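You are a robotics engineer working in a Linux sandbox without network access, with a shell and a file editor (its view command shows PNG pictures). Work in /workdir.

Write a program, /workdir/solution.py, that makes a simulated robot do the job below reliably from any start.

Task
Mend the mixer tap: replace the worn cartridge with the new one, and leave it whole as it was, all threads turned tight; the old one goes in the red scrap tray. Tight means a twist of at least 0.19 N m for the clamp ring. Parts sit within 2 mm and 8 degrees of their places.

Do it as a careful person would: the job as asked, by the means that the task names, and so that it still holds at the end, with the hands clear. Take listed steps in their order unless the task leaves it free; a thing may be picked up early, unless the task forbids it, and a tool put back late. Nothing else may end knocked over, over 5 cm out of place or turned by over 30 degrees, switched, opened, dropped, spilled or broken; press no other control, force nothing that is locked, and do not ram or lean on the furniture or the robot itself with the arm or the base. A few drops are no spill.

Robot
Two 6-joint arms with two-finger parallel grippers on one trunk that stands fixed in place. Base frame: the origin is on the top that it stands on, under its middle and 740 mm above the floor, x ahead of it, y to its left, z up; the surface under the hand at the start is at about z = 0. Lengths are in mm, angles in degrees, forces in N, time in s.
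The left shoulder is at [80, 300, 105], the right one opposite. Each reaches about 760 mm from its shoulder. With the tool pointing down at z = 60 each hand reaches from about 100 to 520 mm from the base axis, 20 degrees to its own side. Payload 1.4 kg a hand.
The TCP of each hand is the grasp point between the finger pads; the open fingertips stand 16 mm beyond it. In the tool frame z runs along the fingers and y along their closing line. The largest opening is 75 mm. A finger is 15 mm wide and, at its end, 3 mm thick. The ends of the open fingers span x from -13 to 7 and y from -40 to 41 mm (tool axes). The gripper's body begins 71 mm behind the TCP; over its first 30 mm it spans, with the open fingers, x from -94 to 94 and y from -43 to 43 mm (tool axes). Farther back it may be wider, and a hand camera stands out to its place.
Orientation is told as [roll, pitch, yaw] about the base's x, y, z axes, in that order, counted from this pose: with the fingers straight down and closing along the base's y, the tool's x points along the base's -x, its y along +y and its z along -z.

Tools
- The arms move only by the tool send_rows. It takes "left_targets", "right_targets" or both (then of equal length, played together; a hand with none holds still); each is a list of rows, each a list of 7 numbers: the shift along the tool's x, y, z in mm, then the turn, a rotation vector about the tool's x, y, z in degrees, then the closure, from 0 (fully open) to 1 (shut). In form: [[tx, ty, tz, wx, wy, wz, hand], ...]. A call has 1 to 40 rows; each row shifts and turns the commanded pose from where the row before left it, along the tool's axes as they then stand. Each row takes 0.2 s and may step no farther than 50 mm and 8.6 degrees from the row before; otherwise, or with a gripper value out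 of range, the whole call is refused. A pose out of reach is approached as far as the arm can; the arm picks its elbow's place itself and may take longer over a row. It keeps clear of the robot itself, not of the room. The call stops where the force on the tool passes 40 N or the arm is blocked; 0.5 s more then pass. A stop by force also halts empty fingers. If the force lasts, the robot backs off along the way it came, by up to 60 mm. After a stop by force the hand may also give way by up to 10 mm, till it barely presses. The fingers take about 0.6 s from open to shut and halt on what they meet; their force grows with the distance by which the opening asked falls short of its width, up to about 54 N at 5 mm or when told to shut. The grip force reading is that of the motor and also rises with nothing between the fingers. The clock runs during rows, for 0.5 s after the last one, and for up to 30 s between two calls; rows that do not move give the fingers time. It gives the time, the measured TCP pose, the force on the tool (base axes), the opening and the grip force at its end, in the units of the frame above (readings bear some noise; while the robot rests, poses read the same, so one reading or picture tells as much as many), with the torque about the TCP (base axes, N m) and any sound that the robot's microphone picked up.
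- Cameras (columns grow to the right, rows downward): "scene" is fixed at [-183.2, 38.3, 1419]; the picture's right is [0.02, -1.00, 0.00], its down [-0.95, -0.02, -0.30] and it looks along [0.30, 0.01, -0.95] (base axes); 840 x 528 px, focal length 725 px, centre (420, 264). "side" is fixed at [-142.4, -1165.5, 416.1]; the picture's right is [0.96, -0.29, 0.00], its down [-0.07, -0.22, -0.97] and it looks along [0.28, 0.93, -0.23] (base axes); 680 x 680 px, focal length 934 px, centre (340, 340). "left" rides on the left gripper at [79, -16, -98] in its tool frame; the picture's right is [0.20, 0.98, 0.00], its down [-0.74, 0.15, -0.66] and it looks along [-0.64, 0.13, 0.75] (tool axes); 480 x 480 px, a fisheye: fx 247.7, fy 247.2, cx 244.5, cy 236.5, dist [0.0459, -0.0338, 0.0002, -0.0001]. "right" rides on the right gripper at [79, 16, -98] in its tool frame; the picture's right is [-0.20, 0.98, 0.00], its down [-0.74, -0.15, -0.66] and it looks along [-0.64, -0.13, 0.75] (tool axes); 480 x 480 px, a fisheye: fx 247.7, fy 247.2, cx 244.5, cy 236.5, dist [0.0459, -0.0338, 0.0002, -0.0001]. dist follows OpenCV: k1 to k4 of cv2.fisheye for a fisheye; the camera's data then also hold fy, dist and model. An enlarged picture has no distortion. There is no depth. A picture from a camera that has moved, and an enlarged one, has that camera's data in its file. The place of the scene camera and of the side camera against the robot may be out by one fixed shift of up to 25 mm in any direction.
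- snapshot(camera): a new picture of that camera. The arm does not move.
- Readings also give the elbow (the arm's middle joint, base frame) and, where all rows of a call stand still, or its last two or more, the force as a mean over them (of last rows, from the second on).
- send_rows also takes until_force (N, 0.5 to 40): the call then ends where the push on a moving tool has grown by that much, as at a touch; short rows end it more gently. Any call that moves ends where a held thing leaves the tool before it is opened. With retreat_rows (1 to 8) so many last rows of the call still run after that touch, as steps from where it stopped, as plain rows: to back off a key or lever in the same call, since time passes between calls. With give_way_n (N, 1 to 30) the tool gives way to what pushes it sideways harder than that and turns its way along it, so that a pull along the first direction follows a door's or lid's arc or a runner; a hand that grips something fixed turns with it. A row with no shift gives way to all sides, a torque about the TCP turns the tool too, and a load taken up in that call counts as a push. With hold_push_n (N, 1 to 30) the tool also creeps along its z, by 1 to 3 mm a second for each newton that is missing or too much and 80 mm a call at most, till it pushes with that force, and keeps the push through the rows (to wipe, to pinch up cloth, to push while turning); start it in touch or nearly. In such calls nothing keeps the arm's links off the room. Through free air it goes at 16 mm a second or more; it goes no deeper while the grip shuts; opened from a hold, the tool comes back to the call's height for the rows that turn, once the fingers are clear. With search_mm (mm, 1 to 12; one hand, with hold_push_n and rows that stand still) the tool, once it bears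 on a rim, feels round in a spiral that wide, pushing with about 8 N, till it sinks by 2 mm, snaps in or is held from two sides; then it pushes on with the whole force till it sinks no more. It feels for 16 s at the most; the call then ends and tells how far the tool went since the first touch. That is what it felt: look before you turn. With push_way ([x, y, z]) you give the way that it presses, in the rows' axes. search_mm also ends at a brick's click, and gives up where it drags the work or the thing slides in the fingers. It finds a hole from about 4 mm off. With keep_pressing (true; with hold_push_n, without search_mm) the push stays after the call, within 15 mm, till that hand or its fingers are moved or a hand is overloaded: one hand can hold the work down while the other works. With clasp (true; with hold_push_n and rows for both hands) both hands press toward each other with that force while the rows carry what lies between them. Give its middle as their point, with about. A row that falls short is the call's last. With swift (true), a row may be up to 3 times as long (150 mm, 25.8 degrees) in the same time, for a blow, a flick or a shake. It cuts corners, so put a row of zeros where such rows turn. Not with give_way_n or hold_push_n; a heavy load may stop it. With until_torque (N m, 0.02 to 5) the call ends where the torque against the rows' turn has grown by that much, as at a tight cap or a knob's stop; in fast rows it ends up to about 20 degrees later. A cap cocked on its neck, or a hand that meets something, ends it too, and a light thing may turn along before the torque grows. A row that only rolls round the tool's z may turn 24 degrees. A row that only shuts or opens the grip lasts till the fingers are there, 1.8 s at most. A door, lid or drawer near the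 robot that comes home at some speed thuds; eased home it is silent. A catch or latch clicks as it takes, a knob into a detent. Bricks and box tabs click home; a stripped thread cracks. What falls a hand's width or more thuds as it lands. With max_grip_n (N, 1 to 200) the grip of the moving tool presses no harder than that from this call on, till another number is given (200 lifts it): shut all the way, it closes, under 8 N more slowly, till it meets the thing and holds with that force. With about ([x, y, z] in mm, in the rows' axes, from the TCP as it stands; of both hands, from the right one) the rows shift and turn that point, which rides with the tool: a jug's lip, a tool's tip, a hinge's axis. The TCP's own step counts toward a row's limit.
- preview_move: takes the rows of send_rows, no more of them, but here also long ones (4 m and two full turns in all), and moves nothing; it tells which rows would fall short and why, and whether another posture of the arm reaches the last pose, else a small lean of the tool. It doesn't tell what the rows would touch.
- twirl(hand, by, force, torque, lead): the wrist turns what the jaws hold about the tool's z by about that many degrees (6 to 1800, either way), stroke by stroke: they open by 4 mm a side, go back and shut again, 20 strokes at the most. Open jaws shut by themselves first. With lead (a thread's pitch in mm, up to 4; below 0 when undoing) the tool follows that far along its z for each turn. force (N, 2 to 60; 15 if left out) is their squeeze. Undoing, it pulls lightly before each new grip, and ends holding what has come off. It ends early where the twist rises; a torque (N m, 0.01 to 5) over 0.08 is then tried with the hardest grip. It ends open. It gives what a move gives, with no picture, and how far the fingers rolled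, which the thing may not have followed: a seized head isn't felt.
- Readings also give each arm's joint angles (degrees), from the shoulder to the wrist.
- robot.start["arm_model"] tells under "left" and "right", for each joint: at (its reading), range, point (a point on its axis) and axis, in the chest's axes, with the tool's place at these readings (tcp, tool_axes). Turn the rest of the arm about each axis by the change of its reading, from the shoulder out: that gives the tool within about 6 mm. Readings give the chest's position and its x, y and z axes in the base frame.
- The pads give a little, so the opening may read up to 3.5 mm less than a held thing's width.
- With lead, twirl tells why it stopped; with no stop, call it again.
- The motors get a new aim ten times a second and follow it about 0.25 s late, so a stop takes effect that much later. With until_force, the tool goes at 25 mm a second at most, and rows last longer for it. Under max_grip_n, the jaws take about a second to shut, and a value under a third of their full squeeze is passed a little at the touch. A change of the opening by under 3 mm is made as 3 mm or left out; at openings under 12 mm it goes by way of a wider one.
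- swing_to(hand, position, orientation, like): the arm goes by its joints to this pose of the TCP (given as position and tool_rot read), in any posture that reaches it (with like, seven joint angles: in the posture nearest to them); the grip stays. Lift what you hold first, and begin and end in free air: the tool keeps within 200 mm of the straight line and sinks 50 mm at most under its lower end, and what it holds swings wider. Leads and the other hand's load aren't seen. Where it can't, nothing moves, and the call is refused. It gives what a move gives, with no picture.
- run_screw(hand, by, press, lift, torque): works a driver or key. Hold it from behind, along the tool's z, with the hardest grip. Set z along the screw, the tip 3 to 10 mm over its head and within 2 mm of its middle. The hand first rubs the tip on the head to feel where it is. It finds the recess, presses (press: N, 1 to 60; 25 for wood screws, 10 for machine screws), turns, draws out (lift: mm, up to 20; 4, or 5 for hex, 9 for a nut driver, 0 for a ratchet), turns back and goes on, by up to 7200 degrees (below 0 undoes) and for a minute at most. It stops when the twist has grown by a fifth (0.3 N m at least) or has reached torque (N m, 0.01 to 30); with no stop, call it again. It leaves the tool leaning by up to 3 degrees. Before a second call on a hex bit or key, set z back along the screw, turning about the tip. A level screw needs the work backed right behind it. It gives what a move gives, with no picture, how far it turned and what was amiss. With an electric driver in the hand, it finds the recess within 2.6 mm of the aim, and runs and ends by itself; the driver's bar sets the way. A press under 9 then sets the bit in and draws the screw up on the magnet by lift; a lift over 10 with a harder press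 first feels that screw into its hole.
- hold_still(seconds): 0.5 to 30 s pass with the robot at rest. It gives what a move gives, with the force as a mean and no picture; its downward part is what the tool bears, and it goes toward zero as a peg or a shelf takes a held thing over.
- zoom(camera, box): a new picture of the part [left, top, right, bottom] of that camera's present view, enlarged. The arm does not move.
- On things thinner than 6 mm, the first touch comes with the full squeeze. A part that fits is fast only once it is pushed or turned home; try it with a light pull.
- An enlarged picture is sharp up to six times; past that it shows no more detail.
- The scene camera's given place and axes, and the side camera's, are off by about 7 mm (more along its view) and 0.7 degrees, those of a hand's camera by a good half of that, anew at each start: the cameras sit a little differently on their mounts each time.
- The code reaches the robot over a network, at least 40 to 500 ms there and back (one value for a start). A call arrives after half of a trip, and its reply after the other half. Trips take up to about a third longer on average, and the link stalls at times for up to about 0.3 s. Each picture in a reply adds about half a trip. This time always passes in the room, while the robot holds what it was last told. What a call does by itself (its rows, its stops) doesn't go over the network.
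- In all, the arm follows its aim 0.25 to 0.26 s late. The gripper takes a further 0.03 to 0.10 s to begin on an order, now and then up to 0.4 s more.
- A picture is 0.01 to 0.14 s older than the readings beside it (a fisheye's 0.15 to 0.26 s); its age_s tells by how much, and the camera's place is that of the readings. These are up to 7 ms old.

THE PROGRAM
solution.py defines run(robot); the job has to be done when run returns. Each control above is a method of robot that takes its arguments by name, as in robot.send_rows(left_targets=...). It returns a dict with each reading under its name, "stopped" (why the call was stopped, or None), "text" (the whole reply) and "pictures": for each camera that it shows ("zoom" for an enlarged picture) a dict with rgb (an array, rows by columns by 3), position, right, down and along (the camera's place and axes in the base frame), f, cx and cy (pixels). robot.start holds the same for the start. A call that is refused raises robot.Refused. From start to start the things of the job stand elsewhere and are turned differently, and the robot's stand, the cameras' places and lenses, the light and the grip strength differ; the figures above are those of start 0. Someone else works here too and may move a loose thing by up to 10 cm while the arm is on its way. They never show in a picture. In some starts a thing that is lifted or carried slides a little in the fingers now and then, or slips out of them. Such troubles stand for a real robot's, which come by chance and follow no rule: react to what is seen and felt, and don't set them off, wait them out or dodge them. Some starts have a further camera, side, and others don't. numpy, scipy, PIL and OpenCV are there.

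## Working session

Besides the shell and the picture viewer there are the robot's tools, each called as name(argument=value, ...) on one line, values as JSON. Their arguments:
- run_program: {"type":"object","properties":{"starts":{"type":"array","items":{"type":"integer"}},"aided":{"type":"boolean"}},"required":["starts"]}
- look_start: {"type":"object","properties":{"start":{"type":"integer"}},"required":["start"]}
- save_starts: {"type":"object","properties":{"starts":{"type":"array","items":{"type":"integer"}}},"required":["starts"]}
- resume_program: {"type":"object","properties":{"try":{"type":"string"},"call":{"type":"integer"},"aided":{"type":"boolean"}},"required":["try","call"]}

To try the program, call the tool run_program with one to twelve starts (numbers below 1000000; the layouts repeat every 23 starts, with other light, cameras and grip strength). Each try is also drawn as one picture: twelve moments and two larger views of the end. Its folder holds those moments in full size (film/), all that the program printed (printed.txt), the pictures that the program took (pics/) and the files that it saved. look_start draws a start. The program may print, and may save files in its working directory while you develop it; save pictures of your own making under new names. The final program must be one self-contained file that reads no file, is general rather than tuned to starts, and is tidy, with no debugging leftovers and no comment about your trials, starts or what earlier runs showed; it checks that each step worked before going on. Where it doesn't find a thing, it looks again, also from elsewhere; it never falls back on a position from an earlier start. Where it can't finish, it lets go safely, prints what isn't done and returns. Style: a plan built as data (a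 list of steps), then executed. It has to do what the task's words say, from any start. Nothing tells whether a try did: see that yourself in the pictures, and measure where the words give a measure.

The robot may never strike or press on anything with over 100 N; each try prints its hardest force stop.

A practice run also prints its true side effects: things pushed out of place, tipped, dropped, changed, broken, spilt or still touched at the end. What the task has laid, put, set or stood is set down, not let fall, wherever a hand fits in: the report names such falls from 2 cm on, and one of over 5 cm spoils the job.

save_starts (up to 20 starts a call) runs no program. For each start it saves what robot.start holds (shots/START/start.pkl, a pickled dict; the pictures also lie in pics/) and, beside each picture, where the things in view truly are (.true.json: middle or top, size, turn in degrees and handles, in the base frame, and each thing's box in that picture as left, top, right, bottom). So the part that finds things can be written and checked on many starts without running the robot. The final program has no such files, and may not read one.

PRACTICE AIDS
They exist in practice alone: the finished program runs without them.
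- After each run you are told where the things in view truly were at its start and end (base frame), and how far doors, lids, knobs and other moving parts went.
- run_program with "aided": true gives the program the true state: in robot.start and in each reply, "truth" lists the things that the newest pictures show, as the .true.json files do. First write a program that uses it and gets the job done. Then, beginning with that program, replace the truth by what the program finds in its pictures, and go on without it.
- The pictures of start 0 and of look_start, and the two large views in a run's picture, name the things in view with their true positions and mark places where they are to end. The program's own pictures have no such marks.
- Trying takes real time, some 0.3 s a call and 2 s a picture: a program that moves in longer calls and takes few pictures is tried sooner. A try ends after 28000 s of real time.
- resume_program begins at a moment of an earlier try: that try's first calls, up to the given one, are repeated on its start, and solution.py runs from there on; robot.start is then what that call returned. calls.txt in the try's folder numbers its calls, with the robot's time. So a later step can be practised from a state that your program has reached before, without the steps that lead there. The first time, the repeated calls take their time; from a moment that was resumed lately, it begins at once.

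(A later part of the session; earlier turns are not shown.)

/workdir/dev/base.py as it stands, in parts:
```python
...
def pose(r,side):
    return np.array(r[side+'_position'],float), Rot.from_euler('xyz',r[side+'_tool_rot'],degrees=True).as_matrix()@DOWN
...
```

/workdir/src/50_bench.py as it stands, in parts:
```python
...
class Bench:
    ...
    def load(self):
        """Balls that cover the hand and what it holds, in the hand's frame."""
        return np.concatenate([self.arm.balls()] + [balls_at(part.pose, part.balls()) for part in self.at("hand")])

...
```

run_program(starts=[1,2,3,5,11,13,16,19], aided=true)

```text
start 1: the program ran to its end; ended at 1027 s after 453 calls; force stops 0; side effects: none; picture: runs/025_start1/film.png
truly, at the start (base frame, mm): mixer tap body middle [288.0, -99.0, 58.0], turned -113.0 degrees; new cartridge middle [250.0, -369.0, 38.0], turned 150.0 degrees; dome cover middle [313.0, -110.0, 113.0], turned -113.0 degrees; tap lever middle [288.0, -99.0, 146.0], turned -113.0 degrees; scrap top [332.0, -273.0, 12.0], turned 170.0 degrees; red scrap tray middle [332.0, -273.0, 22.0], turned 170.0 degrees; mixer tap board middle [337.0, -162.0, 12.0], turned -90.0 degrees; mixer tap leaflet middle [613.0, 204.0, 133.0], turned -92.0 degrees; green t-shirt middle [361.0, -652.0, 32.0], its own corners (two of the hem, then the upper outer ends) [[365.0, -731.0, 1.0], [357.0, -659.0, 1.0], [459.0, -603.0, 1.0], [284.0, -707.0, 1.0]], the middle of its top edge [383.0, -568.0, 5.0], 20% lying open
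truly, at the end (base frame, mm): mixer tap body middle [327.0, -177.0, 58.0], turned -151.0 degrees; new cartridge middle [341.0, -201.0, 116.0], turned -151.0 degrees; clamp ring middle [341.0, -201.0, 111.0], turned -85.0 degrees; dome cover middle [457.0, -233.0, 25.0], turned -111.0 degrees; tap lever middle [362.0, 38.0, 23.0], turned -61.0 degrees; worn cartridge middle [337.0, -332.0, 42.0], turned 175.0 degrees; scrap top [325.0, -334.0, 12.0], turned -170.0 degrees; mixer tap board middle [337.0, -163.0, 12.0], turned -90.0 degrees; red scrap tray middle [325.0, -334.0, 22.0], turned -170.0 degrees; mixer tap leaflet middle [613.0, 204.0, 133.0], turned -92.0 degrees
truly, parts that move: fold-out airer turns from 0 (shut) to 90 (open) degrees: 0 at the start, 0 to 0 on the way, 0 at the end
TROUBLE 7 the worn cartridge does not come off
TROUBLE 7 the scrap tray is not where it was
TROUBLE 8 the tap is not where it was
TROUBLE 11 the dome cover is out of reach
TROUBLE 11 the dome cover is out of reach
TROUBLE 11 the dome cover is out of reach

start 2: the program ran to its end; ended at 1129 s after 500 calls; force stops 0; side effects: none; picture: runs/025_start2/film.png
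truly, at the start (base frame, mm): mixer tap body middle [238.0, -155.0, 58.0], turned -96.0 degrees; new cartridge middle [379.0, -219.0, 38.0], turned -122.0 degrees; dome cover middle [265.0, -158.0, 113.0], turned -96.0 degrees; tap lever middle [238.0, -155.0, 146.0], turned -96.0 degrees; scrap top [343.0, -403.0, 12.0], turned -94.0 degrees; red scrap tray middle [343.0, -403.0, 22.0], turned -94.0 degrees; mixer tap board middle [316.0, -206.0, 12.0], turned -94.0 degrees; mixer tap leaflet middle [636.0, 152.0, 133.0], turned -91.0 degrees; green t-shirt middle [361.0, -702.0, 32.0], its own corners (two of the hem, then the upper outer ends) [[365.0, -781.0, 1.0], [357.0, -709.0, 1.0], [459.0, -653.0, 1.0], [284.0, -757.0, 1.0]], the middle of its top edge [383.0, -618.0, 5.0], 20% lying open
truly, at the end (base frame, mm): mixer tap body middle [240.0, -154.0, 58.0], turned -97.0 degrees; new cartridge middle [267.0, -157.0, 116.0], turned -97.0 degrees; dome cover middle [267.0, -157.0, 113.0], turned -6.0 degrees; tap lever middle [240.0, -154.0, 146.0], turned -97.0 degrees; worn cartridge middle [347.0, -404.0, 42.0], turned -109.0 degrees; scrap top [345.0, -404.0, 12.0], turned -94.0 degrees; mixer tap leaflet middle [636.0, 152.0, 133.0], turned -91.0 degrees; green t-shirt middle [361.0, -702.0, 32.0], its own corners (two of the hem, then the upper outer ends) [[365.0, -781.0, 1.0], [357.0, -709.0, 1.0], [459.0, -653.0, 1.0], [284.0, -757.0, 1.0]], the middle of its top edge [383.0, -618.0, 5.0], 20% lying open; red scrap tray middle [345.0, -404.0, 22.0], turned -94.0 degrees
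done

start 3: the program ran to its end; ended at 446 s after 242 calls; force stops 0; side effects: none; picture: runs/025_start3/film.png
truly, at the start (base frame, mm): mixer tap body middle [234.0, -146.0, 58.0], turned -60.0 degrees; new cartridge middle [260.0, -344.0, 38.0], turned 84.0 degrees; dome cover middle [257.0, -132.0, 113.0], turned -60.0 degrees; tap lever middle [234.0, -146.0, 146.0], turned -60.0 degrees; scrap top [371.0, -378.0, 12.0], turned -83.0 degrees; red scrap tray middle [371.0, -378.0, 22.0], turned -83.0 degrees; mixer tap board middle [309.0, -189.0, 12.0], turned -83.0 degrees; mixer tap leaflet middle [607.0, 167.0, 133.0], turned -89.0 degrees; green t-shirt middle [361.0, -702.0, 32.0], its own corners (two of the hem, then the upper outer ends) [[365.0, -781.0, 1.0], [357.0, -709.0, 1.0], [459.0, -653.0, 1.0], [284.0, -757.0, 1.0]], the middle of its top edge [383.0, -618.0, 5.0], 20% lying open
truly, at the end (base frame, mm): mixer tap body middle [235.0, -147.0, 58.0], turned -59.0 degrees; new cartridge middle [260.0, -344.0, 38.0], turned 84.0 degrees; clamp ring middle [305.0, 22.0, 21.0], turned -62.0 degrees; dome cover middle [199.0, 8.0, 25.0], turned -39.0 degrees; tap lever middle [384.0, -239.0, 23.0], turned -89.0 degrees; worn cartridge middle [257.0, -131.0, 137.0], turned -62.0 degrees; scrap top [371.0, -378.0, 12.0], turned -83.0 degrees; mixer tap leaflet middle [607.0, 167.0, 133.0], turned -89.0 degrees; green t-shirt middle [361.0, -702.0, 32.0], its own corners (two of the hem, then the upper outer ends) [[365.0, -781.0, 1.0], [357.0, -709.0, 1.0], [459.0, -653.0, 1.0], [284.0, -757.0, 1.0]], the middle of its top edge [383.0, -618.0, 5.0], 20% lying open
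truly, parts that move: fold-out airer turns from 0 (shut) to 90 (open) degrees: 0 at the start, 0 to 0 on the way, 0 at the end
TROUBLE 6 stopped in row 11 (right hand): the held thing left the tool; the commanded pose
TROUBLE 7 stopped in row 1 (right hand): the held thing left the tool; the commanded pose 
TROUBLE 7 the worn cartridge is out of reach
TROUBLE 7 the worn cartridge is out of reach

start 5: the program ran to its end; ended at 978 s after 518 calls; force stops 0; side effects: none; picture: runs/025_start5/film.png
truly, at the start (base frame, mm): mixer tap body middle [334.0, 290.0, 58.0], turned -85.0 degrees; new cartridge middle [183.0, 144.0, 38.0], turned -45.0 degrees; dome cover middle [361.0, 292.0, 113.0], turned -85.0 degrees; tap lever middle [334.0, 290.0, 146.0], turned -85.0 degrees; scrap top [226.0, 26.0, 12.0], turned -144.0 degrees; green t-shirt middle [361.0, -302.0, 32.0], its own corners (two of the hem, then the upper outer ends) [[365.0, -381.0, 1.0], [357.0, -309.0, 1.0], [459.0, -253.0, 1.0], [284.0, -357.0, 1.0]], the middle of its top edge [383.0, -218.0, 5.0], 20% lying open; mixer tap board middle [302.0, 220.0, 12.0], turned -92.0 degrees; red scrap tray middle [226.0, 26.0, 22.0], turned -144.0 degrees; mixer tap leaflet middle [638.0, 563.0, 133.0], turned -86.0 degrees
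truly, at the end (base frame, mm): mixer tap body middle [336.0, 290.0, 58.0], turned -86.0 degrees; new cartridge middle [363.0, 292.0, 116.0], turned 95.0 degrees; dome cover middle [363.0, 292.0, 113.0], turned -86.0 degrees; tap lever middle [336.0, 289.0, 146.0], turned -85.0 degrees; worn cartridge middle [229.0, 23.0, 42.0], turned -144.0 degrees; scrap top [226.0, 26.0, 12.0], turned -144.0 degrees; green t-shirt middle [361.0, -302.0, 32.0], its own corners (two of the hem, then the upper outer ends) [[365.0, -381.0, 1.0], [357.0, -309.0, 1.0], [459.0, -253.0, 1.0], [284.0, -357.0, 1.0]], the middle of its top edge [383.0, -218.0, 5.0], 20% lying open; red scrap tray middle [226.0, 26.0, 22.0], turned -144.0 degrees
truly, parts that move: fold-out airer turns from 0 (shut) to 90 (open) degrees: 0 at the start, 0 to 0 on the way, 0 at the end
TROUBLE 7 the worn cartridge does not come off
done

start 11: the program ran to its end; ended at 1033 s after 514 calls; force stops 0; side effects: none; picture: runs/025_start11/film.png
truly, at the start (base frame, mm): mixer tap body middle [326.0, -168.0, 58.0], turned -35.0 degrees; new cartridge middle [454.0, -422.0, 38.0], turned 30.0 degrees; dome cover middle [342.0, -146.0, 113.0], turned -35.0 degrees; tap lever middle [326.0, -168.0, 146.0], turned -35.0 degrees; scrap top [482.0, -314.0, 12.0], turned -130.0 degrees; red scrap tray middle [482.0, -314.0, 22.0], turned -130.0 degrees; mixer tap leaflet middle [354.0, 371.0, 133.0], turned -48.0 degrees; mixer tap board middle [413.0, -180.0, 12.0], turned -46.0 degrees; water purifier board middle [311.0, -85.0, -168.0], turned -45.0 degrees; green t-shirt middle [751.0, -453.0, 32.0], its own corners (two of the hem, then the upper outer ends) [[811.0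, -506.0, 1.0], [754.0, -461.0, 1.0], [786.0, -349.0, 1.0], [736.0, -547.0, 1.0]], the middle of its top edge [708.0, -378.0, 5.0], 20% lying open
truly, at the end (base frame, mm): mixer tap body middle [327.0, -168.0, 58.0], turned -35.0 degrees; new cartridge middle [343.0, -146.0, 116.0], turned 145.0 degrees; dome cover middle [343.0, -146.0, 113.0], turned -34.0 degrees; tap lever middle [327.0, -168.0, 146.0], turned -36.0 degrees; worn cartridge middle [486.0, -316.0, 42.0], turned -86.0 degrees; scrap top [482.0, -313.0, 12.0], turned -130.0 degrees; mixer tap leaflet middle [354.0, 371.0, 133.0], turned -48.0 degrees; water purifier board middle [311.0, -85.0, -168.0], turned -45.0 degrees
truly, parts that move: fold-out airer turns from 0 (shut) to 90 (open) degrees: 0 at the start, 0 to 0 on the way, 0 at the end
done

start 13: the program ran to its end; ended at 964 s after 501 calls; force stops 0; side effects: none; picture: runs/025_start13/film.png
truly, at the start (base frame, mm): mixer tap body middle [350.0, -232.0, 58.0], turned -105.0 degrees; new cartridge middle [200.0, -441.0, 38.0], turned 103.0 degrees; dome cover middle [377.0, -239.0, 113.0], turned -105.0 degrees; tap lever middle [350.0, -232.0, 146.0], turned -105.0 degrees; scrap top [377.0, -436.0, 12.0], turned -87.0 degrees; mixer tap board middle [328.0, -243.0, 12.0], turned -87.0 degrees; red scrap tray middle [377.0, -436.0, 22.0], turned -87.0 degrees; mixer tap leaflet middle [634.0, 168.0, 133.0], turned -88.0 degrees; green t-shirt middle [361.0, -702.0, 32.0], its own corners (two of the hem, then the upper outer ends) [[365.0, -781.0, 1.0], [357.0, -709.0, 1.0], [459.0, -653.0, 1.0], [284.0, -757.0, 1.0]], the middle of its top edge [383.0, -618.0, 5.0], 20% lying open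; brown carton left top flap middle [235.0, -230.0, -284.0], turned to 0.0 degrees (shut 90.0, open 0.0); brown carton front top flap middle [231.0, -195.0, -290.0], turned to 0.0 degrees (shut 90.0, open 0.0)
truly, at the end (base frame, mm): mixer tap body middle [352.0, -233.0, 58.0], turned -105.0 degrees; new cartridge middle [379.0, -240.0, 116.0], turned 76.0 degrees; dome cover middle [379.0, -240.0, 113.0], turned -105.0 degrees; tap lever middle [352.0, -232.0, 146.0], turned -105.0 degrees; worn cartridge middle [382.0, -439.0, 42.0], turned -117.0 degrees; scrap top [377.0, -436.0, 12.0], turned -87.0 degrees; mixer tap leaflet middle [634.0, 168.0, 133.0], turned -88.0 degrees; green t-shirt middle [361.0, -702.0, 32.0], its own corners (two of the hem, then the upper outer ends) [[365.0, -781.0, 1.0], [357.0, -709.0, 1.0], [459.0, -653.0, 1.0], [284.0, -757.0, 1.0]], the middle of its top edge [383.0, -618.0, 5.0], 20% lying open; red scrap tray middle [377.0, -436.0, 22.0], turned -87.0 degrees
truly, parts that move: brown carton left top flap turns from 90 (shut) to 0 (open) degrees: 0 at the start, 0 to 0 on the way, 0 at the end; brown carton front top flap turns from 90 (shut) to 0 (open) degrees: 0 at the start, 0 to 0 on the way, 0 at the end; brown carton back top flap turns from 90 (shut) to 0 (open) degrees: 0 at the start, 0 to 0 on the way, 0 at the end; brown carton right top flap turns from 90 (shut) to 0 (open) degrees: -0 at the start, -0 to -0 on the way, -0 at the end
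done

start 16: the program ran to its end; ended at 338 s after 171 calls; force stops 0; side effects: mt ring is still touched; picture: runs/025_start16/film.png
truly, at the start (base frame, mm): mixer tap body middle [302.0, -81.0, 58.0], turned -21.0 degrees; new cartridge middle [435.0, -189.0, 38.0], turned -18.0 degrees; dome cover middle [312.0, -55.0, 113.0], turned -21.0 degrees; tap lever middle [302.0, -81.0, 146.0], turned -21.0 degrees; scrap top [299.0, -318.0, 10.0], turned 40.0 degrees; mixer tap leaflet middle [354.0, 364.0, 133.0], turned -46.0 degrees; red scrap tray middle [298.0, -319.0, 19.0], turned 40.0 degrees; mixer tap board middle [373.0, -138.0, 12.0], turned -48.0 degrees; water purifier board middle [311.0, -85.0, -168.0], turned -45.0 degrees; green t-shirt middle [751.0, -453.0, 32.0], its own corners (two of the hem, then the upper outer ends) [[811.0, -506.0, 1.0], [754.0, -461.0, 1.0], [786.0, -349.0, 1.0], [736.0, -547.0, 1.0]], the middle of its top edge [708.0, -378.0, 5.0], 20% lying open
truly, at the end (base frame, mm): mixer tap body middle [303.0, -81.0, 58.0], turned -21.0 degrees; new cartridge middle [435.0, -189.0, 38.0], turned -18.0 degrees; clamp ring middle [313.0, -56.0, 116.0], turned 63.0 degrees; dome cover middle [372.0, -225.0, 25.0], turned -47.0 degrees; tap lever middle [168.0, -69.0, 23.0], turned -6.0 degrees; worn cartridge middle [313.0, -55.0, 116.0], turned -21.0 degrees; scrap top [299.0, -318.0, 9.0], turned 40.0 degrees; mixer tap leaflet middle [354.0, 364.0, 133.0], turned -46.0 degrees; mixer tap board middle [374.0, -138.0, 12.0], turned -48.0 degrees; red scrap tray middle [298.0, -319.0, 19.0], turned 40.0 degrees; water purifier board middle [311.0, -85.0, -168.0], turned -45.0 degrees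; packing board middle [311.0, -85.0, -296.0], turned 135.0 degrees
TROUBLE 5 a pose is out of reach
TROUBLE 5 a pose is out of reach
TROUBLE 5 a pose is out of reach

start 19: the program ran to its end; ended at 815 s after 492 calls; force stops 0; side effects: none; picture: runs/025_start19/film.png
truly, at the start (base frame, mm): mixer tap body middle [324.0, -114.0, 58.0], turned -68.0 degrees; new cartridge middle [115.0, -155.0, 30.0], turned 33.0 degrees; dome cover middle [350.0, -104.0, 113.0], turned -68.0 degrees; tap lever middle [325.0, -114.0, 146.0], turned -68.0 degrees; scrap top [370.0, -315.0, 12.0], turned -90.0 degrees; red scrap tray middle [370.0, -315.0, 22.0], turned -90.0 degrees; mixer tap board middle [330.0, -120.0, 12.0], turned -90.0 degrees; mixer tap leaflet middle [625.0, 253.0, 133.0], turned -89.0 degrees; green t-shirt middle [361.0, -602.0, 32.0], its own corners (two of the hem, then the upper outer ends) [[365.0, -681.0, 1.0], [357.0, -609.0, 1.0], [459.0, -553.0, 1.0], [284.0, -657.0, 1.0]], the middle of its top edge [383.0, -518.0, 5.0], 20% lying open
truly, at the end (base frame, mm): mixer tap body middle [328.0, -114.0, 58.0], turned -68.0 degrees; new cartridge middle [353.0, -103.0, 116.0], turned 112.0 degrees; clamp ring middle [354.0, -103.0, 133.0], turned 47.0 degrees; dome cover middle [348.0, 73.0, 25.0], turned -67.0 degrees; tap lever middle [238.0, -3.0, 23.0], turned -41.0 degrees; worn cartridge middle [375.0, -315.0, 42.0], turned -90.0 degrees; scrap top [371.0, -315.0, 12.0], turned -90.0 degrees; mixer tap board middle [331.0, -120.0, 12.0], turned -90.0 degrees; mixer tap leaflet middle [625.0, 253.0, 133.0], turned -89.0 degrees; red scrap tray middle [371.0, -315.0, 22.0], turned -90.0 degrees
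TROUBLE 6 stopped in row 8 (right hand): the held thing left the tool; the commanded pose 
TROUBLE 6 the clamp ring is out of reach
TROUBLE 9 the clamp ring does not sit in its place
TROUBLE 9 the clamp ring does not sit in its place
TROUBLE 9 the clamp ring does not sit in its place
```

```bash
cd /workdir; cat > dev/lg.sh <<'EOF'
# usage: lg.sh run from to [pattern-to-drop]
awk -v a="== $2 " -v b="== $3 " 'index($0,a)==1{f=1} index($0,b)==1{f=0} f' /workdir/runs/$1/log.txt | grep -v "^settle\|^slot${4:+\\|$4}" | sed 's/stopped in row \([0-9]*\) ([a-z]* hand)/STOP\1/; s/; the commanded pose.*//; s/ | t [0-9.]*//; s/  */ /g; s/\[ /[/g' | cut -c1-150
EOF
tail -qn1 runs/025_start{2,5,11,13}/log.txt; sh dev/lg.sh 025_start3 6 99 | head -70
```

```text
done 500 real 1661 cpu 92
done 518 real 1526 cpu 91
done 514 real 1588 cpu 101
done 501 real 1510 cpu 85
== 6 take the clamp ring off call 170 real 592 cpu 54
grip clamp ring ease 13.8 tilt 20 off 6
travel [256.1 -136.7 182.3] 3 level 0 spare 3
 #53 tap 0.85 n 748 moved [0.5 0.9 -0.7 0.1 -0.1 0.1]
 #54 clamp ring on tap 0.84 n 498 moved [-0. -0. 0.2 -0. -0.1 -0. ]
 #55 tap 0.82 n 661 moved [-0.2 -0.4 0.1 0. 0. -0.1]
 #56 clamp ring on tap 0.87 n 482 moved [-0. 0. 0.1 0. -0. -0. ]
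gripped [255.3 -136.3 125.8] F [0. 0.6 0.7] T [-0.06, -0.01, -0.05] w 42.6 50.3 
lifted [254.2 -137.6 175.8] F [-1.5 -0.2 -1.5] T [-0.02, -0.01, 0.0] w 42.6 49.4 
 TRUE 183 clamp ring [257. -134. 167. -37. 0.]
 #57 clamp ring in hand 0.83 n 303 moved [-0.3 0.4 0.1 0.1 -0.1 -0. ]
travel [299.4 15.2 49.7] 21 level 150 spare 2
 call 185 send_rows STOP11: the held thing left the tool
TROUBLE 6 STOP11: the held thing left the tool
trouble [296.8 -11.1 157.4] F [0.3 -0.7 -0.2] T [0.03, 0.01, 0.03] w 0.0 38.5 STOP11: the held thing left the tool
 TRUE 189 clamp ring [354. -4. 21. -100. 180.]
 #58 hunt clamp ring merit 0.70 0.63 n 406 moved [-0.2 3.6 13.7 -0.3 0.1 0. ]
located clamp ring [359.7 -0.1 8. ] 0.011934217677504473 8.537736462515939e-07
grip clamp ring ease 13.0 tilt 20 off -30
travel [352.8 -2. 70. ] 15 level 0 spare 4
 #59 clamp ring on table 0.72 n 599 moved [-2.1 -1.9 0.4 0.2 -0.3 -0. ]
 #60 clamp ring on table 0.72 n 548 moved [-2.2 2. 0.3 0. 0.1 0. ]
gripped [348.6 -2.3 31.4] F [0.1 0.2 0.7] T [-0.01, 0.0, 0.01] w 42.6 49.7 
lifted [345.7 -5.1 46.4] F [1. 1. -1.9] T [0.01, -0.01, 0.05] w 42.6 49.8 
 TRUE 203 clamp ring [351. -7. 35. -100. 178.]
 #61 clamp ring in hand 0.65 n 302 moved [0.4 -0.4 0.5 -0.1 0.1 -0. ]
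travel [299.8 15.8 50.2] 11 level 0 spare 1
 TRUE 206 clamp ring [302. 14. 30. -62. 178.]
 #62 clamp ring in hand 0.69 n 303 moved [-0. 0. 0. 0.1 0. -0. ]
 call 208 send_rows STOP9: the force on the tool changed by as much as was asked
down 2.0 [301.6 19.3 32.1] F [-0.1 1.2 -0.6] T [-0.01, 0.03, 0.0] w 42.6 49.7 STOP9: the force on the tool changed by as much as was asked
 TRUE 212 clamp ring [305. 22. 21. -62. 180.]
 #63 clamp ring on table 0.73 n 557 moved [0.8 0.3 -0.1 -0.7 0.5 0.2]
== 7 put the worn cartridge in the scrap tray call 213 real 672 cpu 60
grip worn cartridge ease 13.7 tilt 20 off -9
travel [255.1 -134.8 181.7] 17 level 120 spare 1
 #64 tap 0.85 n 856 moved [0.8 -0.2 0.3 -0.1 -0.1 -0.2]
 #65 worn cartridge on tap 0.82 n 547 moved [0.2 0. -0.4 -0.1 0.2 -1.2]
 #66 tap 0.83 n 811 moved [-0.7 0.5 -0.2 -0.1 0. 0.1]
 #67 worn cartridge on tap 0.79 n 563 moved [-0.1 -0. 0.3 0. -0.1 0.3]
gripped [255.9 -132.8 148.8] F [0.4 -0.1 1.1] T [0.06, 0.05, 0.08] w 8.2 50.2 
lifted [259.1 -131.1 188.1] F [0.8 -0.3 -1. ] T [0.04, -0.03, -0.02] w 8.2 50.2 
 TRUE 228 worn cartridge [260. -131. 156. -60. 0.]
 #68 worn cartridge in hand 0.91 n 579 moved [-0.8 0.5 0.1 0.2 -0.1 -0. ]
travel [370.5 -382.7 130.1] 21 level 180 spare 3
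 call 229 send_rows STOP1: the held thing left the tool
TROUBLE 7 STOP1: the held thing left the tool
trouble [257.4 -132.4 189.1] F [0.3 -0.7 -0.7] T [0.04, -0.01, 0.0] w 0.0 31.5 STOP1: the held thing left the tool
 TRUE 233 worn cartridge [257. -131. 137. -62. 4.]
travel [289. -106.2 310. ] 8 level 0 spare 53
travel [86.2 -599.1 310. ] 26 level 0 spare 124
 #69 hunt worn cartridge merit 0.70 0.65 n 107 moved [-2.4 1.3 4.2 -0.2 0.7 0.8]
located worn cartridge [254.1 -161.7 32.1] 0.8485752646538517 0.0
TROUBLE 7 the worn cartridge is out of reach state 7_1 call 239
trouble [87.2 -600.8 311. ] F [0.7 0.3 -0.8] T [-0.02, 0.0, -0.02] w 40.9 0.1 
TROUBLE 7 the worn cartridge is out of reach state 7_2 call 242
trouble [87.7 -600.8 311. ] F [-0.2 0.3 -0.2] T [0.0, 0.02, 0.02] w 40.9 0.0 
```

```bash
cd /workdir && sh dev/lg.sh 025_start19 6 7 "^travel" | tail -n +5 | head -40; sh dev/lg.sh 025_start19 9 10 "^travel\|^push\|^align\|#" | head -14; echo; sh dev/lg.sh 025_start16 5 6 "#" | tail -22
```

```text
 #56 tap 0.82 n 617 moved [0.6 0.7 0.1 -0. 0. -0.1]
 #57 clamp ring on tap 0.86 n 485 moved [-0. -0. 0. 0.1 -0. 0. ]
gripped [346.5 -104.9 129.1] F [1.3 0.7 1.2] T [0.05, 0.03, -0.01] w 42.5 60.1 
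lifted [345.5 -106.1 180.3] F [-1.1 -1.1 -2.7] T [0.0, -0.02, 0.0] w 42.5 59.9 
 TRUE 184 clamp ring [350. -104. 170. -41. 6.]
 #58 clamp ring in hand 0.83 n 308 moved [1.8 -1.2 -0.4 0.3 0.4 -0. ]
 call 186 send_rows STOP8: the held thing left the tool
TROUBLE 6 STOP8: the held thing left the tool
trouble [322.1 -24.4 188.2] F [-0.8 -1.1 -0.1] T [-0.02, -0.03, -0.01] w 0.0 41.4 STOP8: the held thing left the tool
 TRUE 190 clamp ring [242. 131. 21. 92. 180.]
 TRUE 190 dome cover [347. 72. 25. -67. 0.]
 #59 hunt clamp ring merit 0.44 0.26 n 291 moved [-9.4 3.9 27.9 0.2 -0.4 0.1]
 #60 hunt clamp ring merit 0.74 0.69 n 316 moved [-3. -2.5 19.1 -0.2 0.5 0. ]
located clamp ring [239.7 135.2 8. ] 0.006328546503497186 0.0
TROUBLE 6 the clamp ring is out of reach state 6_1 call 212
trouble [87. -598.5 310.1] F [0.2 0.1 0.8] T [0.01, 0.01, 0.01] w 75.0 0.0 
== 9 set the clamp ring on call 327 real 882 cpu 68
grip clamp ring ease 13.7 tilt 20 off 7
gripped [245.2 127.4 33.5] F [-0.9 -2.2 -0.3] T [0.04, -0.01, 0.03] w 42.5 59.7 
lifted [244.7 124.3 51.2] F [-0.8 -1.5 -3.4] T [0.03, -0.02, 0.02] w 42.5 60.2 
 TRUE 342 clamp ring [241. 126. 38. 91. 179.]
 TRUE 344 clamp ring [349. -103. 165. 53. 179.]
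 TRUE 354 clamp ring [352. -105. 133. 52. 179.]
pressed 7 [-1.2 0.1 112.3] 1.1186865256066323
seated [-1.2 0.1 112.2] 0.09278158105507123 -164.95740465883415
TROUBLE 9 the clamp ring does not sit in its place state 9_0 call 380
trouble [351.8 -104.1 165.3] F [-1.8 -0.8 -1.6] T [-0.04, -0.07, 0.02] w 63.5 0.0 
grip clamp ring ease 13.2 tilt 20 off 2
gripped [349.9 -106.1 142. ] F [-0.6 0.2 0.6] T [-0.01, 0.01, -0.04] w 42.2 59.9 
lifted [348.4 -107.2 185.6] F [-1.4 -0.5 -1.9] T [0.04, -0.02, 0.0] w 42.0 56.9 

undone z 91.64 rise 2.3 [316.3 -57.5 125.9] F [3. 3.5 -2.8] T [-0.01, -0.24, -0.06] w 42.8 51.9 
on ring [310.9 -51.2 122.5] F [-0.1 0.9 -0.4] T [-0.06, 0.02, -0.05] w 42.8 52.3 
undone z 92.31 rise 2.5 [316.5 -58.2 125. ] F [0.1 1.4 -3.1] T [0.43, -0.84, -0.04] w 42.9 52.0 
on ring [310.9 -51.1 123.2] F [-1.6 -0.5 0.9] T [0.1, -0.1, 0.01] w 42.3 52.1 
undone z 92.90 rise 2.5 [315.9 -56.9 125.7] F [1.3 1.9 -0.6] T [-0.08, -0.16, -0.09] w 42.3 51.6 
on ring [311.4 -51. 126.8] F [-0.1 0.6 0.2] T [0.03, -0.02, 0.03] w 42.6 52.0 
undone z 93.67 rise 0.8 [309.2 -55.8 127.7] F [-5.3 -2.4 -6.4] T [-0.07, -0.08, -0.03] w 42.4 51.2 right hand out of reach, approached as far as the a
TROUBLE 5 a pose is out of reach state 5_0 call 133
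trouble [309.2 -55.8 127.7] F [-5.3 -2.4 -6.4] T [-0.07, -0.08, -0.03] w 42.4 51.2 right hand out of reach, approached as far as the arm can: row 8 (r
travel [310. -58.6 183.4] 10 level 0 spare 6
 TRUE 139 clamp ring [313. -56. 115. 124. 0.]
on ring [311.3 -51.3 124.1] F [-1. -0.4 0.7] T [0.11, -0.1, -0.06] w 42.6 52.0 
undone z 93.81 rise 2.3 [316.2 -57.1 126.4] F [1.2 3.5 0.3] T [-0.08, -0.06, -0.06] w 42.8 51.9 
on ring [311.2 -51.1 126.5] F [0.3 0.3 -0.1] T [0.02, -0.02, 0.05] w 42.1 52.0 
undone z 94.42 rise 1.1 [309. -56.2 127.5] F [-3.5 -2.6 -5.1] T [-0.25, -0.02, -0.05] w 42.1 52.3 right hand out of reach, approached as far as the ar
TROUBLE 5 a pose is out of reach state 5_1 call 156
trouble [309. -56.2 127.5] F [-3.5 -2.6 -5.1] T [-0.25, -0.02, -0.05] w 42.1 52.3 right hand out of reach, approached as far as the arm can: row 9 (ro
travel [310.2 -58.7 183.6] 7 level 0 spare 7
on ring [311. -50.6 125.3] F [-0.2 0. 0. ] T [0.1, -0.09, 0.02] w 42.3 51.8 
undone z 94.85 rise 0.9 [308.8 -56.3 126.3] F [-2.2 -1.4 -4.4] T [-0.12, 0.09, -0.06] w 42.1 51.1 right hand out of reach, approached as far as the ar
TROUBLE 5 a pose is out of reach state 5_2 call 171
trouble [308.8 -56.3 126.3] F [-2.2 -1.4 -4.4] T [-0.12, 0.09, -0.06] w 42.1 51.1 right hand out of reach, approached as far as the arm can: row 10 (r
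```

```bash
cd /workdir && sh dev/lg.sh 025_start1 7 9 "^push\|^align" | head -60; sh dev/lg.sh 025_start1 11 12 | head -5;  sh dev/lg.sh 025_start5 7 8 | head -16
```

```text
== 7 put the worn cartridge in the scrap tray call 197 real 734 cpu 55
grip worn cartridge ease 13.0 tilt 20 off 30
travel [314.4 -114. 181.9] 27 level 180 spare 3
 #58 tap 0.88 n 918 moved [0.6 -0.4 0. 0.1 -0. 0.2]
 #59 worn cartridge on tap 0.87 n 546 moved [0.1 0.1 -0.3 -0. -0.1 -2. ]
 #60 tap 0.86 n 879 moved [-0.3 0.1 0.1 -0. -0.1 0. ]
 #61 worn cartridge on tap 0.85 n 562 moved [0. -0.1 0.2 -0. -0.1 0.2]
gripped [314. -114.3 148.5] F [-0.5 -0.1 -0.3] T [0.01, 0.06, 0.08] w 8.3 50.4 
lifted [314.2 -116.3 167.6] F [0.1 -0.9 -16.2] T [0.1, -0.03, 0.0] w 8.1 50.0 
TROUBLE 7 the worn cartridge does not come off state 7_0 call 210
trouble [314.2 -116.3 167.6] F [0.1 -0.9 -16.2] T [0.1, -0.03, 0.0] w 8.1 50.0 
travel [328.3 -272.3 129.7] 21 level 150 spare 0
 TRUE 214 mixer tap body [328. -176. 58. -150. 0.]
 TRUE 214 dome cover [457. -233. 25. -111. 0.]
 TRUE 214 worn cartridge [340. -208. 133. -170. 18.]
 TRUE 214 red scrap tray [325. -333. 22. -170. 0.]
 #62 scrap tray on table 0.23 n 218 moved [-3.9 -0.6 -1. -0. -0. -2.7]
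TROUBLE 7 the scrap tray is not where it was state 7_1 call 215
trouble [333.5 -220.9 160. ] F [-2.7 7.3 13.1] T [0.53, 0.1, 0.13] w 8.3 50.4 
 #63 hunt scrap tray merit 0.57 0.52 n 232 moved [-1.7 3.1 18.6 -0.2 0. 1.6]
 #64 hunt scrap tray merit 0.56 0.56 n 230 moved [-2.2 4.6 15.8 0.3 0. 2.3]
 #65 hunt scrap tray merit 0.54 0.61 n 236 moved [10. 0.7 13. -0.2 0. 0. ]
 #66 hunt scrap tray merit 0.53 0.32 n 230 moved [-0.5 3.3 6.2 -0.2 0.1 1.9]
travel [347.1 -212.9 310. ] 9 level 0 spare 47
travel [86.1 -598.8 310. ] 22 level 0 spare 119
 TRUE 225 worn cartridge [85. -624. 275. 94. 29.]
 #67 hunt scrap tray merit 0.56 0.52 n 232 moved [-2. 3.2 21. -0.1 0.1 1.6]
 #68 hunt scrap tray merit 0.55 0.59 n 236 moved [-6.1 4.6 37. 0.4 0. -0.2]
 #69 hunt scrap tray merit 0.55 0.61 n 236 moved [10. 0.7 13. -0.2 -0. 0. ]
 #70 hunt scrap tray merit 0.54 0.75 n 222 moved [-0.9 -11. -21.8 -0.4 0.3 2. ]
located scrap tray [330.5 -332.7 8. ] 9.965064730522641 8.537736462515939e-07
travel [323.1 -331.7 129.7] 20 level 0 spare 11
 TRUE 231 worn cartridge [331. -334. 99. 175. 2.]
 #71 scrap tray on table 0.76 n 184 moved [4. 1. -4.2 0. -0. 0.3]
travel [327. -330.8 115.5] 3 level 0 spare 4
 TRUE 234 worn cartridge [336. -332. 85. 176. 2.]
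 #72 worn cartridge in hand 0.91 n 569 moved [-0.1 0.3 0.1 -0.1 -1. -0. ]
 call 236 send_rows STOP7: the force on the tool changed by as much as was asked
down 3.1 [328.8 -331. 73.6] F [-0.3 0.5 1.2] T [-0.02, 0.02, -0.01] w 8.1 50.0 STOP7: the force on the tool changed by as much as was asked
 TRUE 240 worn cartridge [337. -332. 42. 175. 0.]
 #73 worn cartridge on table 0.89 n 857 moved [0.4 0.3 -0.2 -0.8 0.9 -2.1]
== 8 put the new cartridge in call 241 real 885 cpu 66
grip new cartridge ease 11.5 tilt 20 off -72
travel [253.9 -359.2 104. ] 21 level 0 spare 2
 #74 new cartridge on table 0.88 n 849 moved [-4.5 -2.8 -0.8 -1. 0.6 -25.4]
grip new cartridge ease 13.0 tilt 20 off -6
travel [243.8 -365.1 103.2] 18 level 0 spare 3
 #75 new cartridge on table 0.85 n 844 moved [-0.4 0.7 0.3 -0.2 -0.3 -3.7]
 #76 new cartridge on table 0.88 n 870 moved [0. 0.5 -0.2 -0. 0.1 0.1]
gripped [243.1 -363.9 70.3] F [0. 1.1 -0.6] T [0.01, -0.01, 0.0] w 8.1 49.9 
lifted [243.2 -364. 94.4] F [-0.5 0.5 -1.9] T [-0.03, -0.04, -0.05] w 8.1 50.2 
 TRUE 259 new cartridge [250. -369. 62. 150. 1.]
 #77 new cartridge in hand 0.91 n 568 moved [-0.1 -0.8 0.5 -0.3 0.1 -0. ]
travel [314.5 -114.6 182.5] 30 level 120 spare 0
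 TRUE 261 new cartridge [318. -111. 150. -113. 1.]
 #78 tap 0.13 n 929 moved [6.2 -1.3 -1.6 0.1 0. 1.7]
TROUBLE 8 the tap is not where it was state 8_0 call 262
trouble [317.5 -114.9 181.6] F [-1.1 0.2 -0.4] T [0.01, 0.02, 0.0] w 8.1 50.0 
 TRUE 265 new cartridge [316. -112. 155. -113. 1.]
 #79 hunt tap merit 0.57 0.44 n 599 moved [1.9 -3.4 -2.9 -1.1 0.8 5.9]
== 11 put the dome cover on call 441 real 1557 cpu 116
TROUBLE 11 the dome cover is out of reach state 11_0 call 443
trouble [337.6 -201. 182.2] F [1.3 0. 1.4] T [0.0, 0.01, -0.01] w 74.9 0.1 
TROUBLE 11 the dome cover is out of reach state 11_1 call 448
trouble [337.1 -201.7 188.4] F [-1.8 0.1 -1.3] T [0.03, -0.01, 0.02] w 74.9 0.2 
== 7 put the worn cartridge in the scrap tray call 203 real 658 cpu 48
grip worn cartridge ease 13.7 tilt 20 off 7
travel [356.3 290.8 181.8] 22 level 150 spare 1
 #61 tap 0.84 n 845 moved [0.2 0.3 -0.5 0.2 0. 0.2]
 #62 worn cartridge on tap 0.86 n 546 moved [0.1 0.4 -0.1 -0.1 -0. 2. ]
 #63 tap 0.85 n 801 moved [-0.1 -0.1 0.1 0.1 -0. 0. ]
 #64 worn cartridge on tap 0.88 n 559 moved [-0.1 -0. -0. -0. 0.2 0.1]
gripped [356.6 291.5 148.5] F [1.1 0.1 0.5] T [-0.01, 0.03, -0.12] w 8.3 55.8 
lifted [358.6 290.7 168.8] F [-0.1 0.3 -14.8] T [-0.05, -0.05, -0.1] w 8.3 55.9 
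TROUBLE 7 the worn cartridge does not come off state 7_0 call 215
trouble [358.6 290.7 168.8] F [-0.1 0.3 -14.8] T [-0.05, -0.05, -0.1] w 8.3 55.9 
travel [220.2 29.1 130.1] 17 level 150 spare 0
 TRUE 219 worn cartridge [222. 30. 96. -145. 1.]
 #65 scrap tray on table 0.71 n 265 moved [7.7 -1.7 -2.1 -0.1 -0.1 1.6]
travel [227.6 27.3 118. ] 3 level 0 spare 4
 TRUE 222 worn cartridge [228. 24. 84. -144. 1.]
```

```bash
cd /workdir
grep -h "out of reach, app" runs/025_start16/log.txt | head -1 | cut -c150-600; grep -rh "would fall short" runs/*/log.txt runs/*/printed.txt 2>/dev/null | head -3 | cut -c1-500; python3 -c "
import pickle,numpy as np
s=pickle.load(open('shots/0/start.pkl','rb')); m=s['arm_model']['right']; print(m['range']); print(np.round(m['point'])); print(np.round(m['axis'],2)); print(m['tcp'])"; ls runs/025_start3/pics | grep -v json | tr '\n' ' ' | cut -c1-700; python3 - <<'EOF'
import json,glob
for f in sorted(glob.glob('/workdir/runs/025_start19/pics/*scene*.json')): print(f)
EOF
```

```text
far as the arm can: row 8 (row 8: joint 4 at its end (1 is at the shoulder); short by 2.0 mm and 4.0 degrees)
142.5 {'stopped': None, 'text': "right hand would fall short: row 1 (row 1: the arm would meet the robot's body; short by 29.0 mm and 2.0 degrees; no clear posture reaches the last pose from here; it does with the tool turned by [-11.0, 11.0, 0.0] degrees about the base axes)", 'truth': [{'name': 'mixer tap body', 'centre': [343.0, -104.0, 58.0], 'size': [150.0, 179.0, 100.0], 'yaw': -99.0, 'tilt': 0, 'foot_top_z': [8.0, 108.0]}, {'name': 'new cartridge', 'centre': [141.0, -197.0, 30.0], 'size':
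155.625 {'stopped': None, 'text': "right hand would fall short: row 1 (row 1: the arm would meet the robot's body; short by 15.0 mm and 1.0 degrees; no clear posture reaches the last pose from here; it does with the tool turned by [-15.0, 0.0, 0.0] degrees about the base axes)", 'truth': [{'name': 'mixer tap body', 'centre': [343.0, -104.0, 58.0], 'size': [150.0, 179.0, 100.0], 'yaw': -99.0, 'tilt': 0, 'foot_top_z': [8.0, 108.0]}, {'name': 'new cartridge', 'centre': [141.0, -197.0, 30.0], 'size'
162.1875 {'stopped': None, 'text': "right hand would fall short: row 1 (row 1: the arm would meet the robot's body; short by 6.0 mm and 0.0 degrees; no clear posture reaches the last pose from here; it does with the tool turned by [-15.0, 0.0, 0.0] degrees about the base axes)", 'truth': [{'name': 'mixer tap body', 'centre': [343.0, -104.0, 58.0], 'size': [150.0, 179.0, 100.0], 'yaw': -99.0, 'tilt': 0, 'foot_top_z': [8.0, 108.0]}, {'name': 'new cartridge', 'centre': [141.0, -197.0, 30.0], 'size'
[[-148.0, 173.0], [-88.0, 118.0], [0.0, 0.0], [2.0, 175.0], [-88.0, 88.0], [2.0, 178.0], [-118.0, 118.0]]
[[  60. -300.  -41.]
 [  80. -300.    0.]
 [  80. -300.    0.]
 [ 193. -299.  239.]
 [ 444. -296.  260.]
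 [ 483. -296.  185.]
 [ 443. -296.  150.]]
[[ 0.    0.    1.  ]
 [-0.01  1.    0.  ]
 [ 0.    0.    0.  ]
 [-0.01  1.    0.  ]
 [-0.01  1.    0.  ]
 [-1.   -0.01  0.01]
 [-0.01  0.01 -1.  ]]
[398.3, -295.3, 19.7]
000_left.png 000_right.png 000_scene.png 000_side.png 001_scene.png 002_zoom.png 007_zoom.png 008_right.png 009_right.png 010_zoom.png 013_right.png 014_zoom.png 017_right.png 018_zoom.png 021_right.png 022_zoom.png 026_zoom.png 027_zoom.png 028_scene.png 029_scene.png 030_scene.png 031_zoom.png 032_zoom.png 033_zoom.png 034_zoom.png 035_zoom.png 036_zoom.png 037_zoom.png 038_zoom.png 039_zoom.png 040_zoom.png 042_zoom.png 043_zoom.png 048_right.png 049_zoom.png 053_right.png 054_zoom.png 062_zoom.png 066_zoom.png 073_right.png 074_zoom.png 079_right.png 080_zoom.png 083_right.png 084_zoom.png 090_zoom.png 094_zoom.png 101_right.png 102_zoom.png 105_right.png 106_zoom.png 111_right.png 112_z
/workdir/runs/025_start19/pics/000_scene.json
/workdir/runs/025_start19/pics/001_scene.json
/workdir/runs/025_start19/pics/028_scene.json
/workdir/runs/025_start19/pics/029_scene.json
/workdir/runs/025_start19/pics/030_scene.json
```

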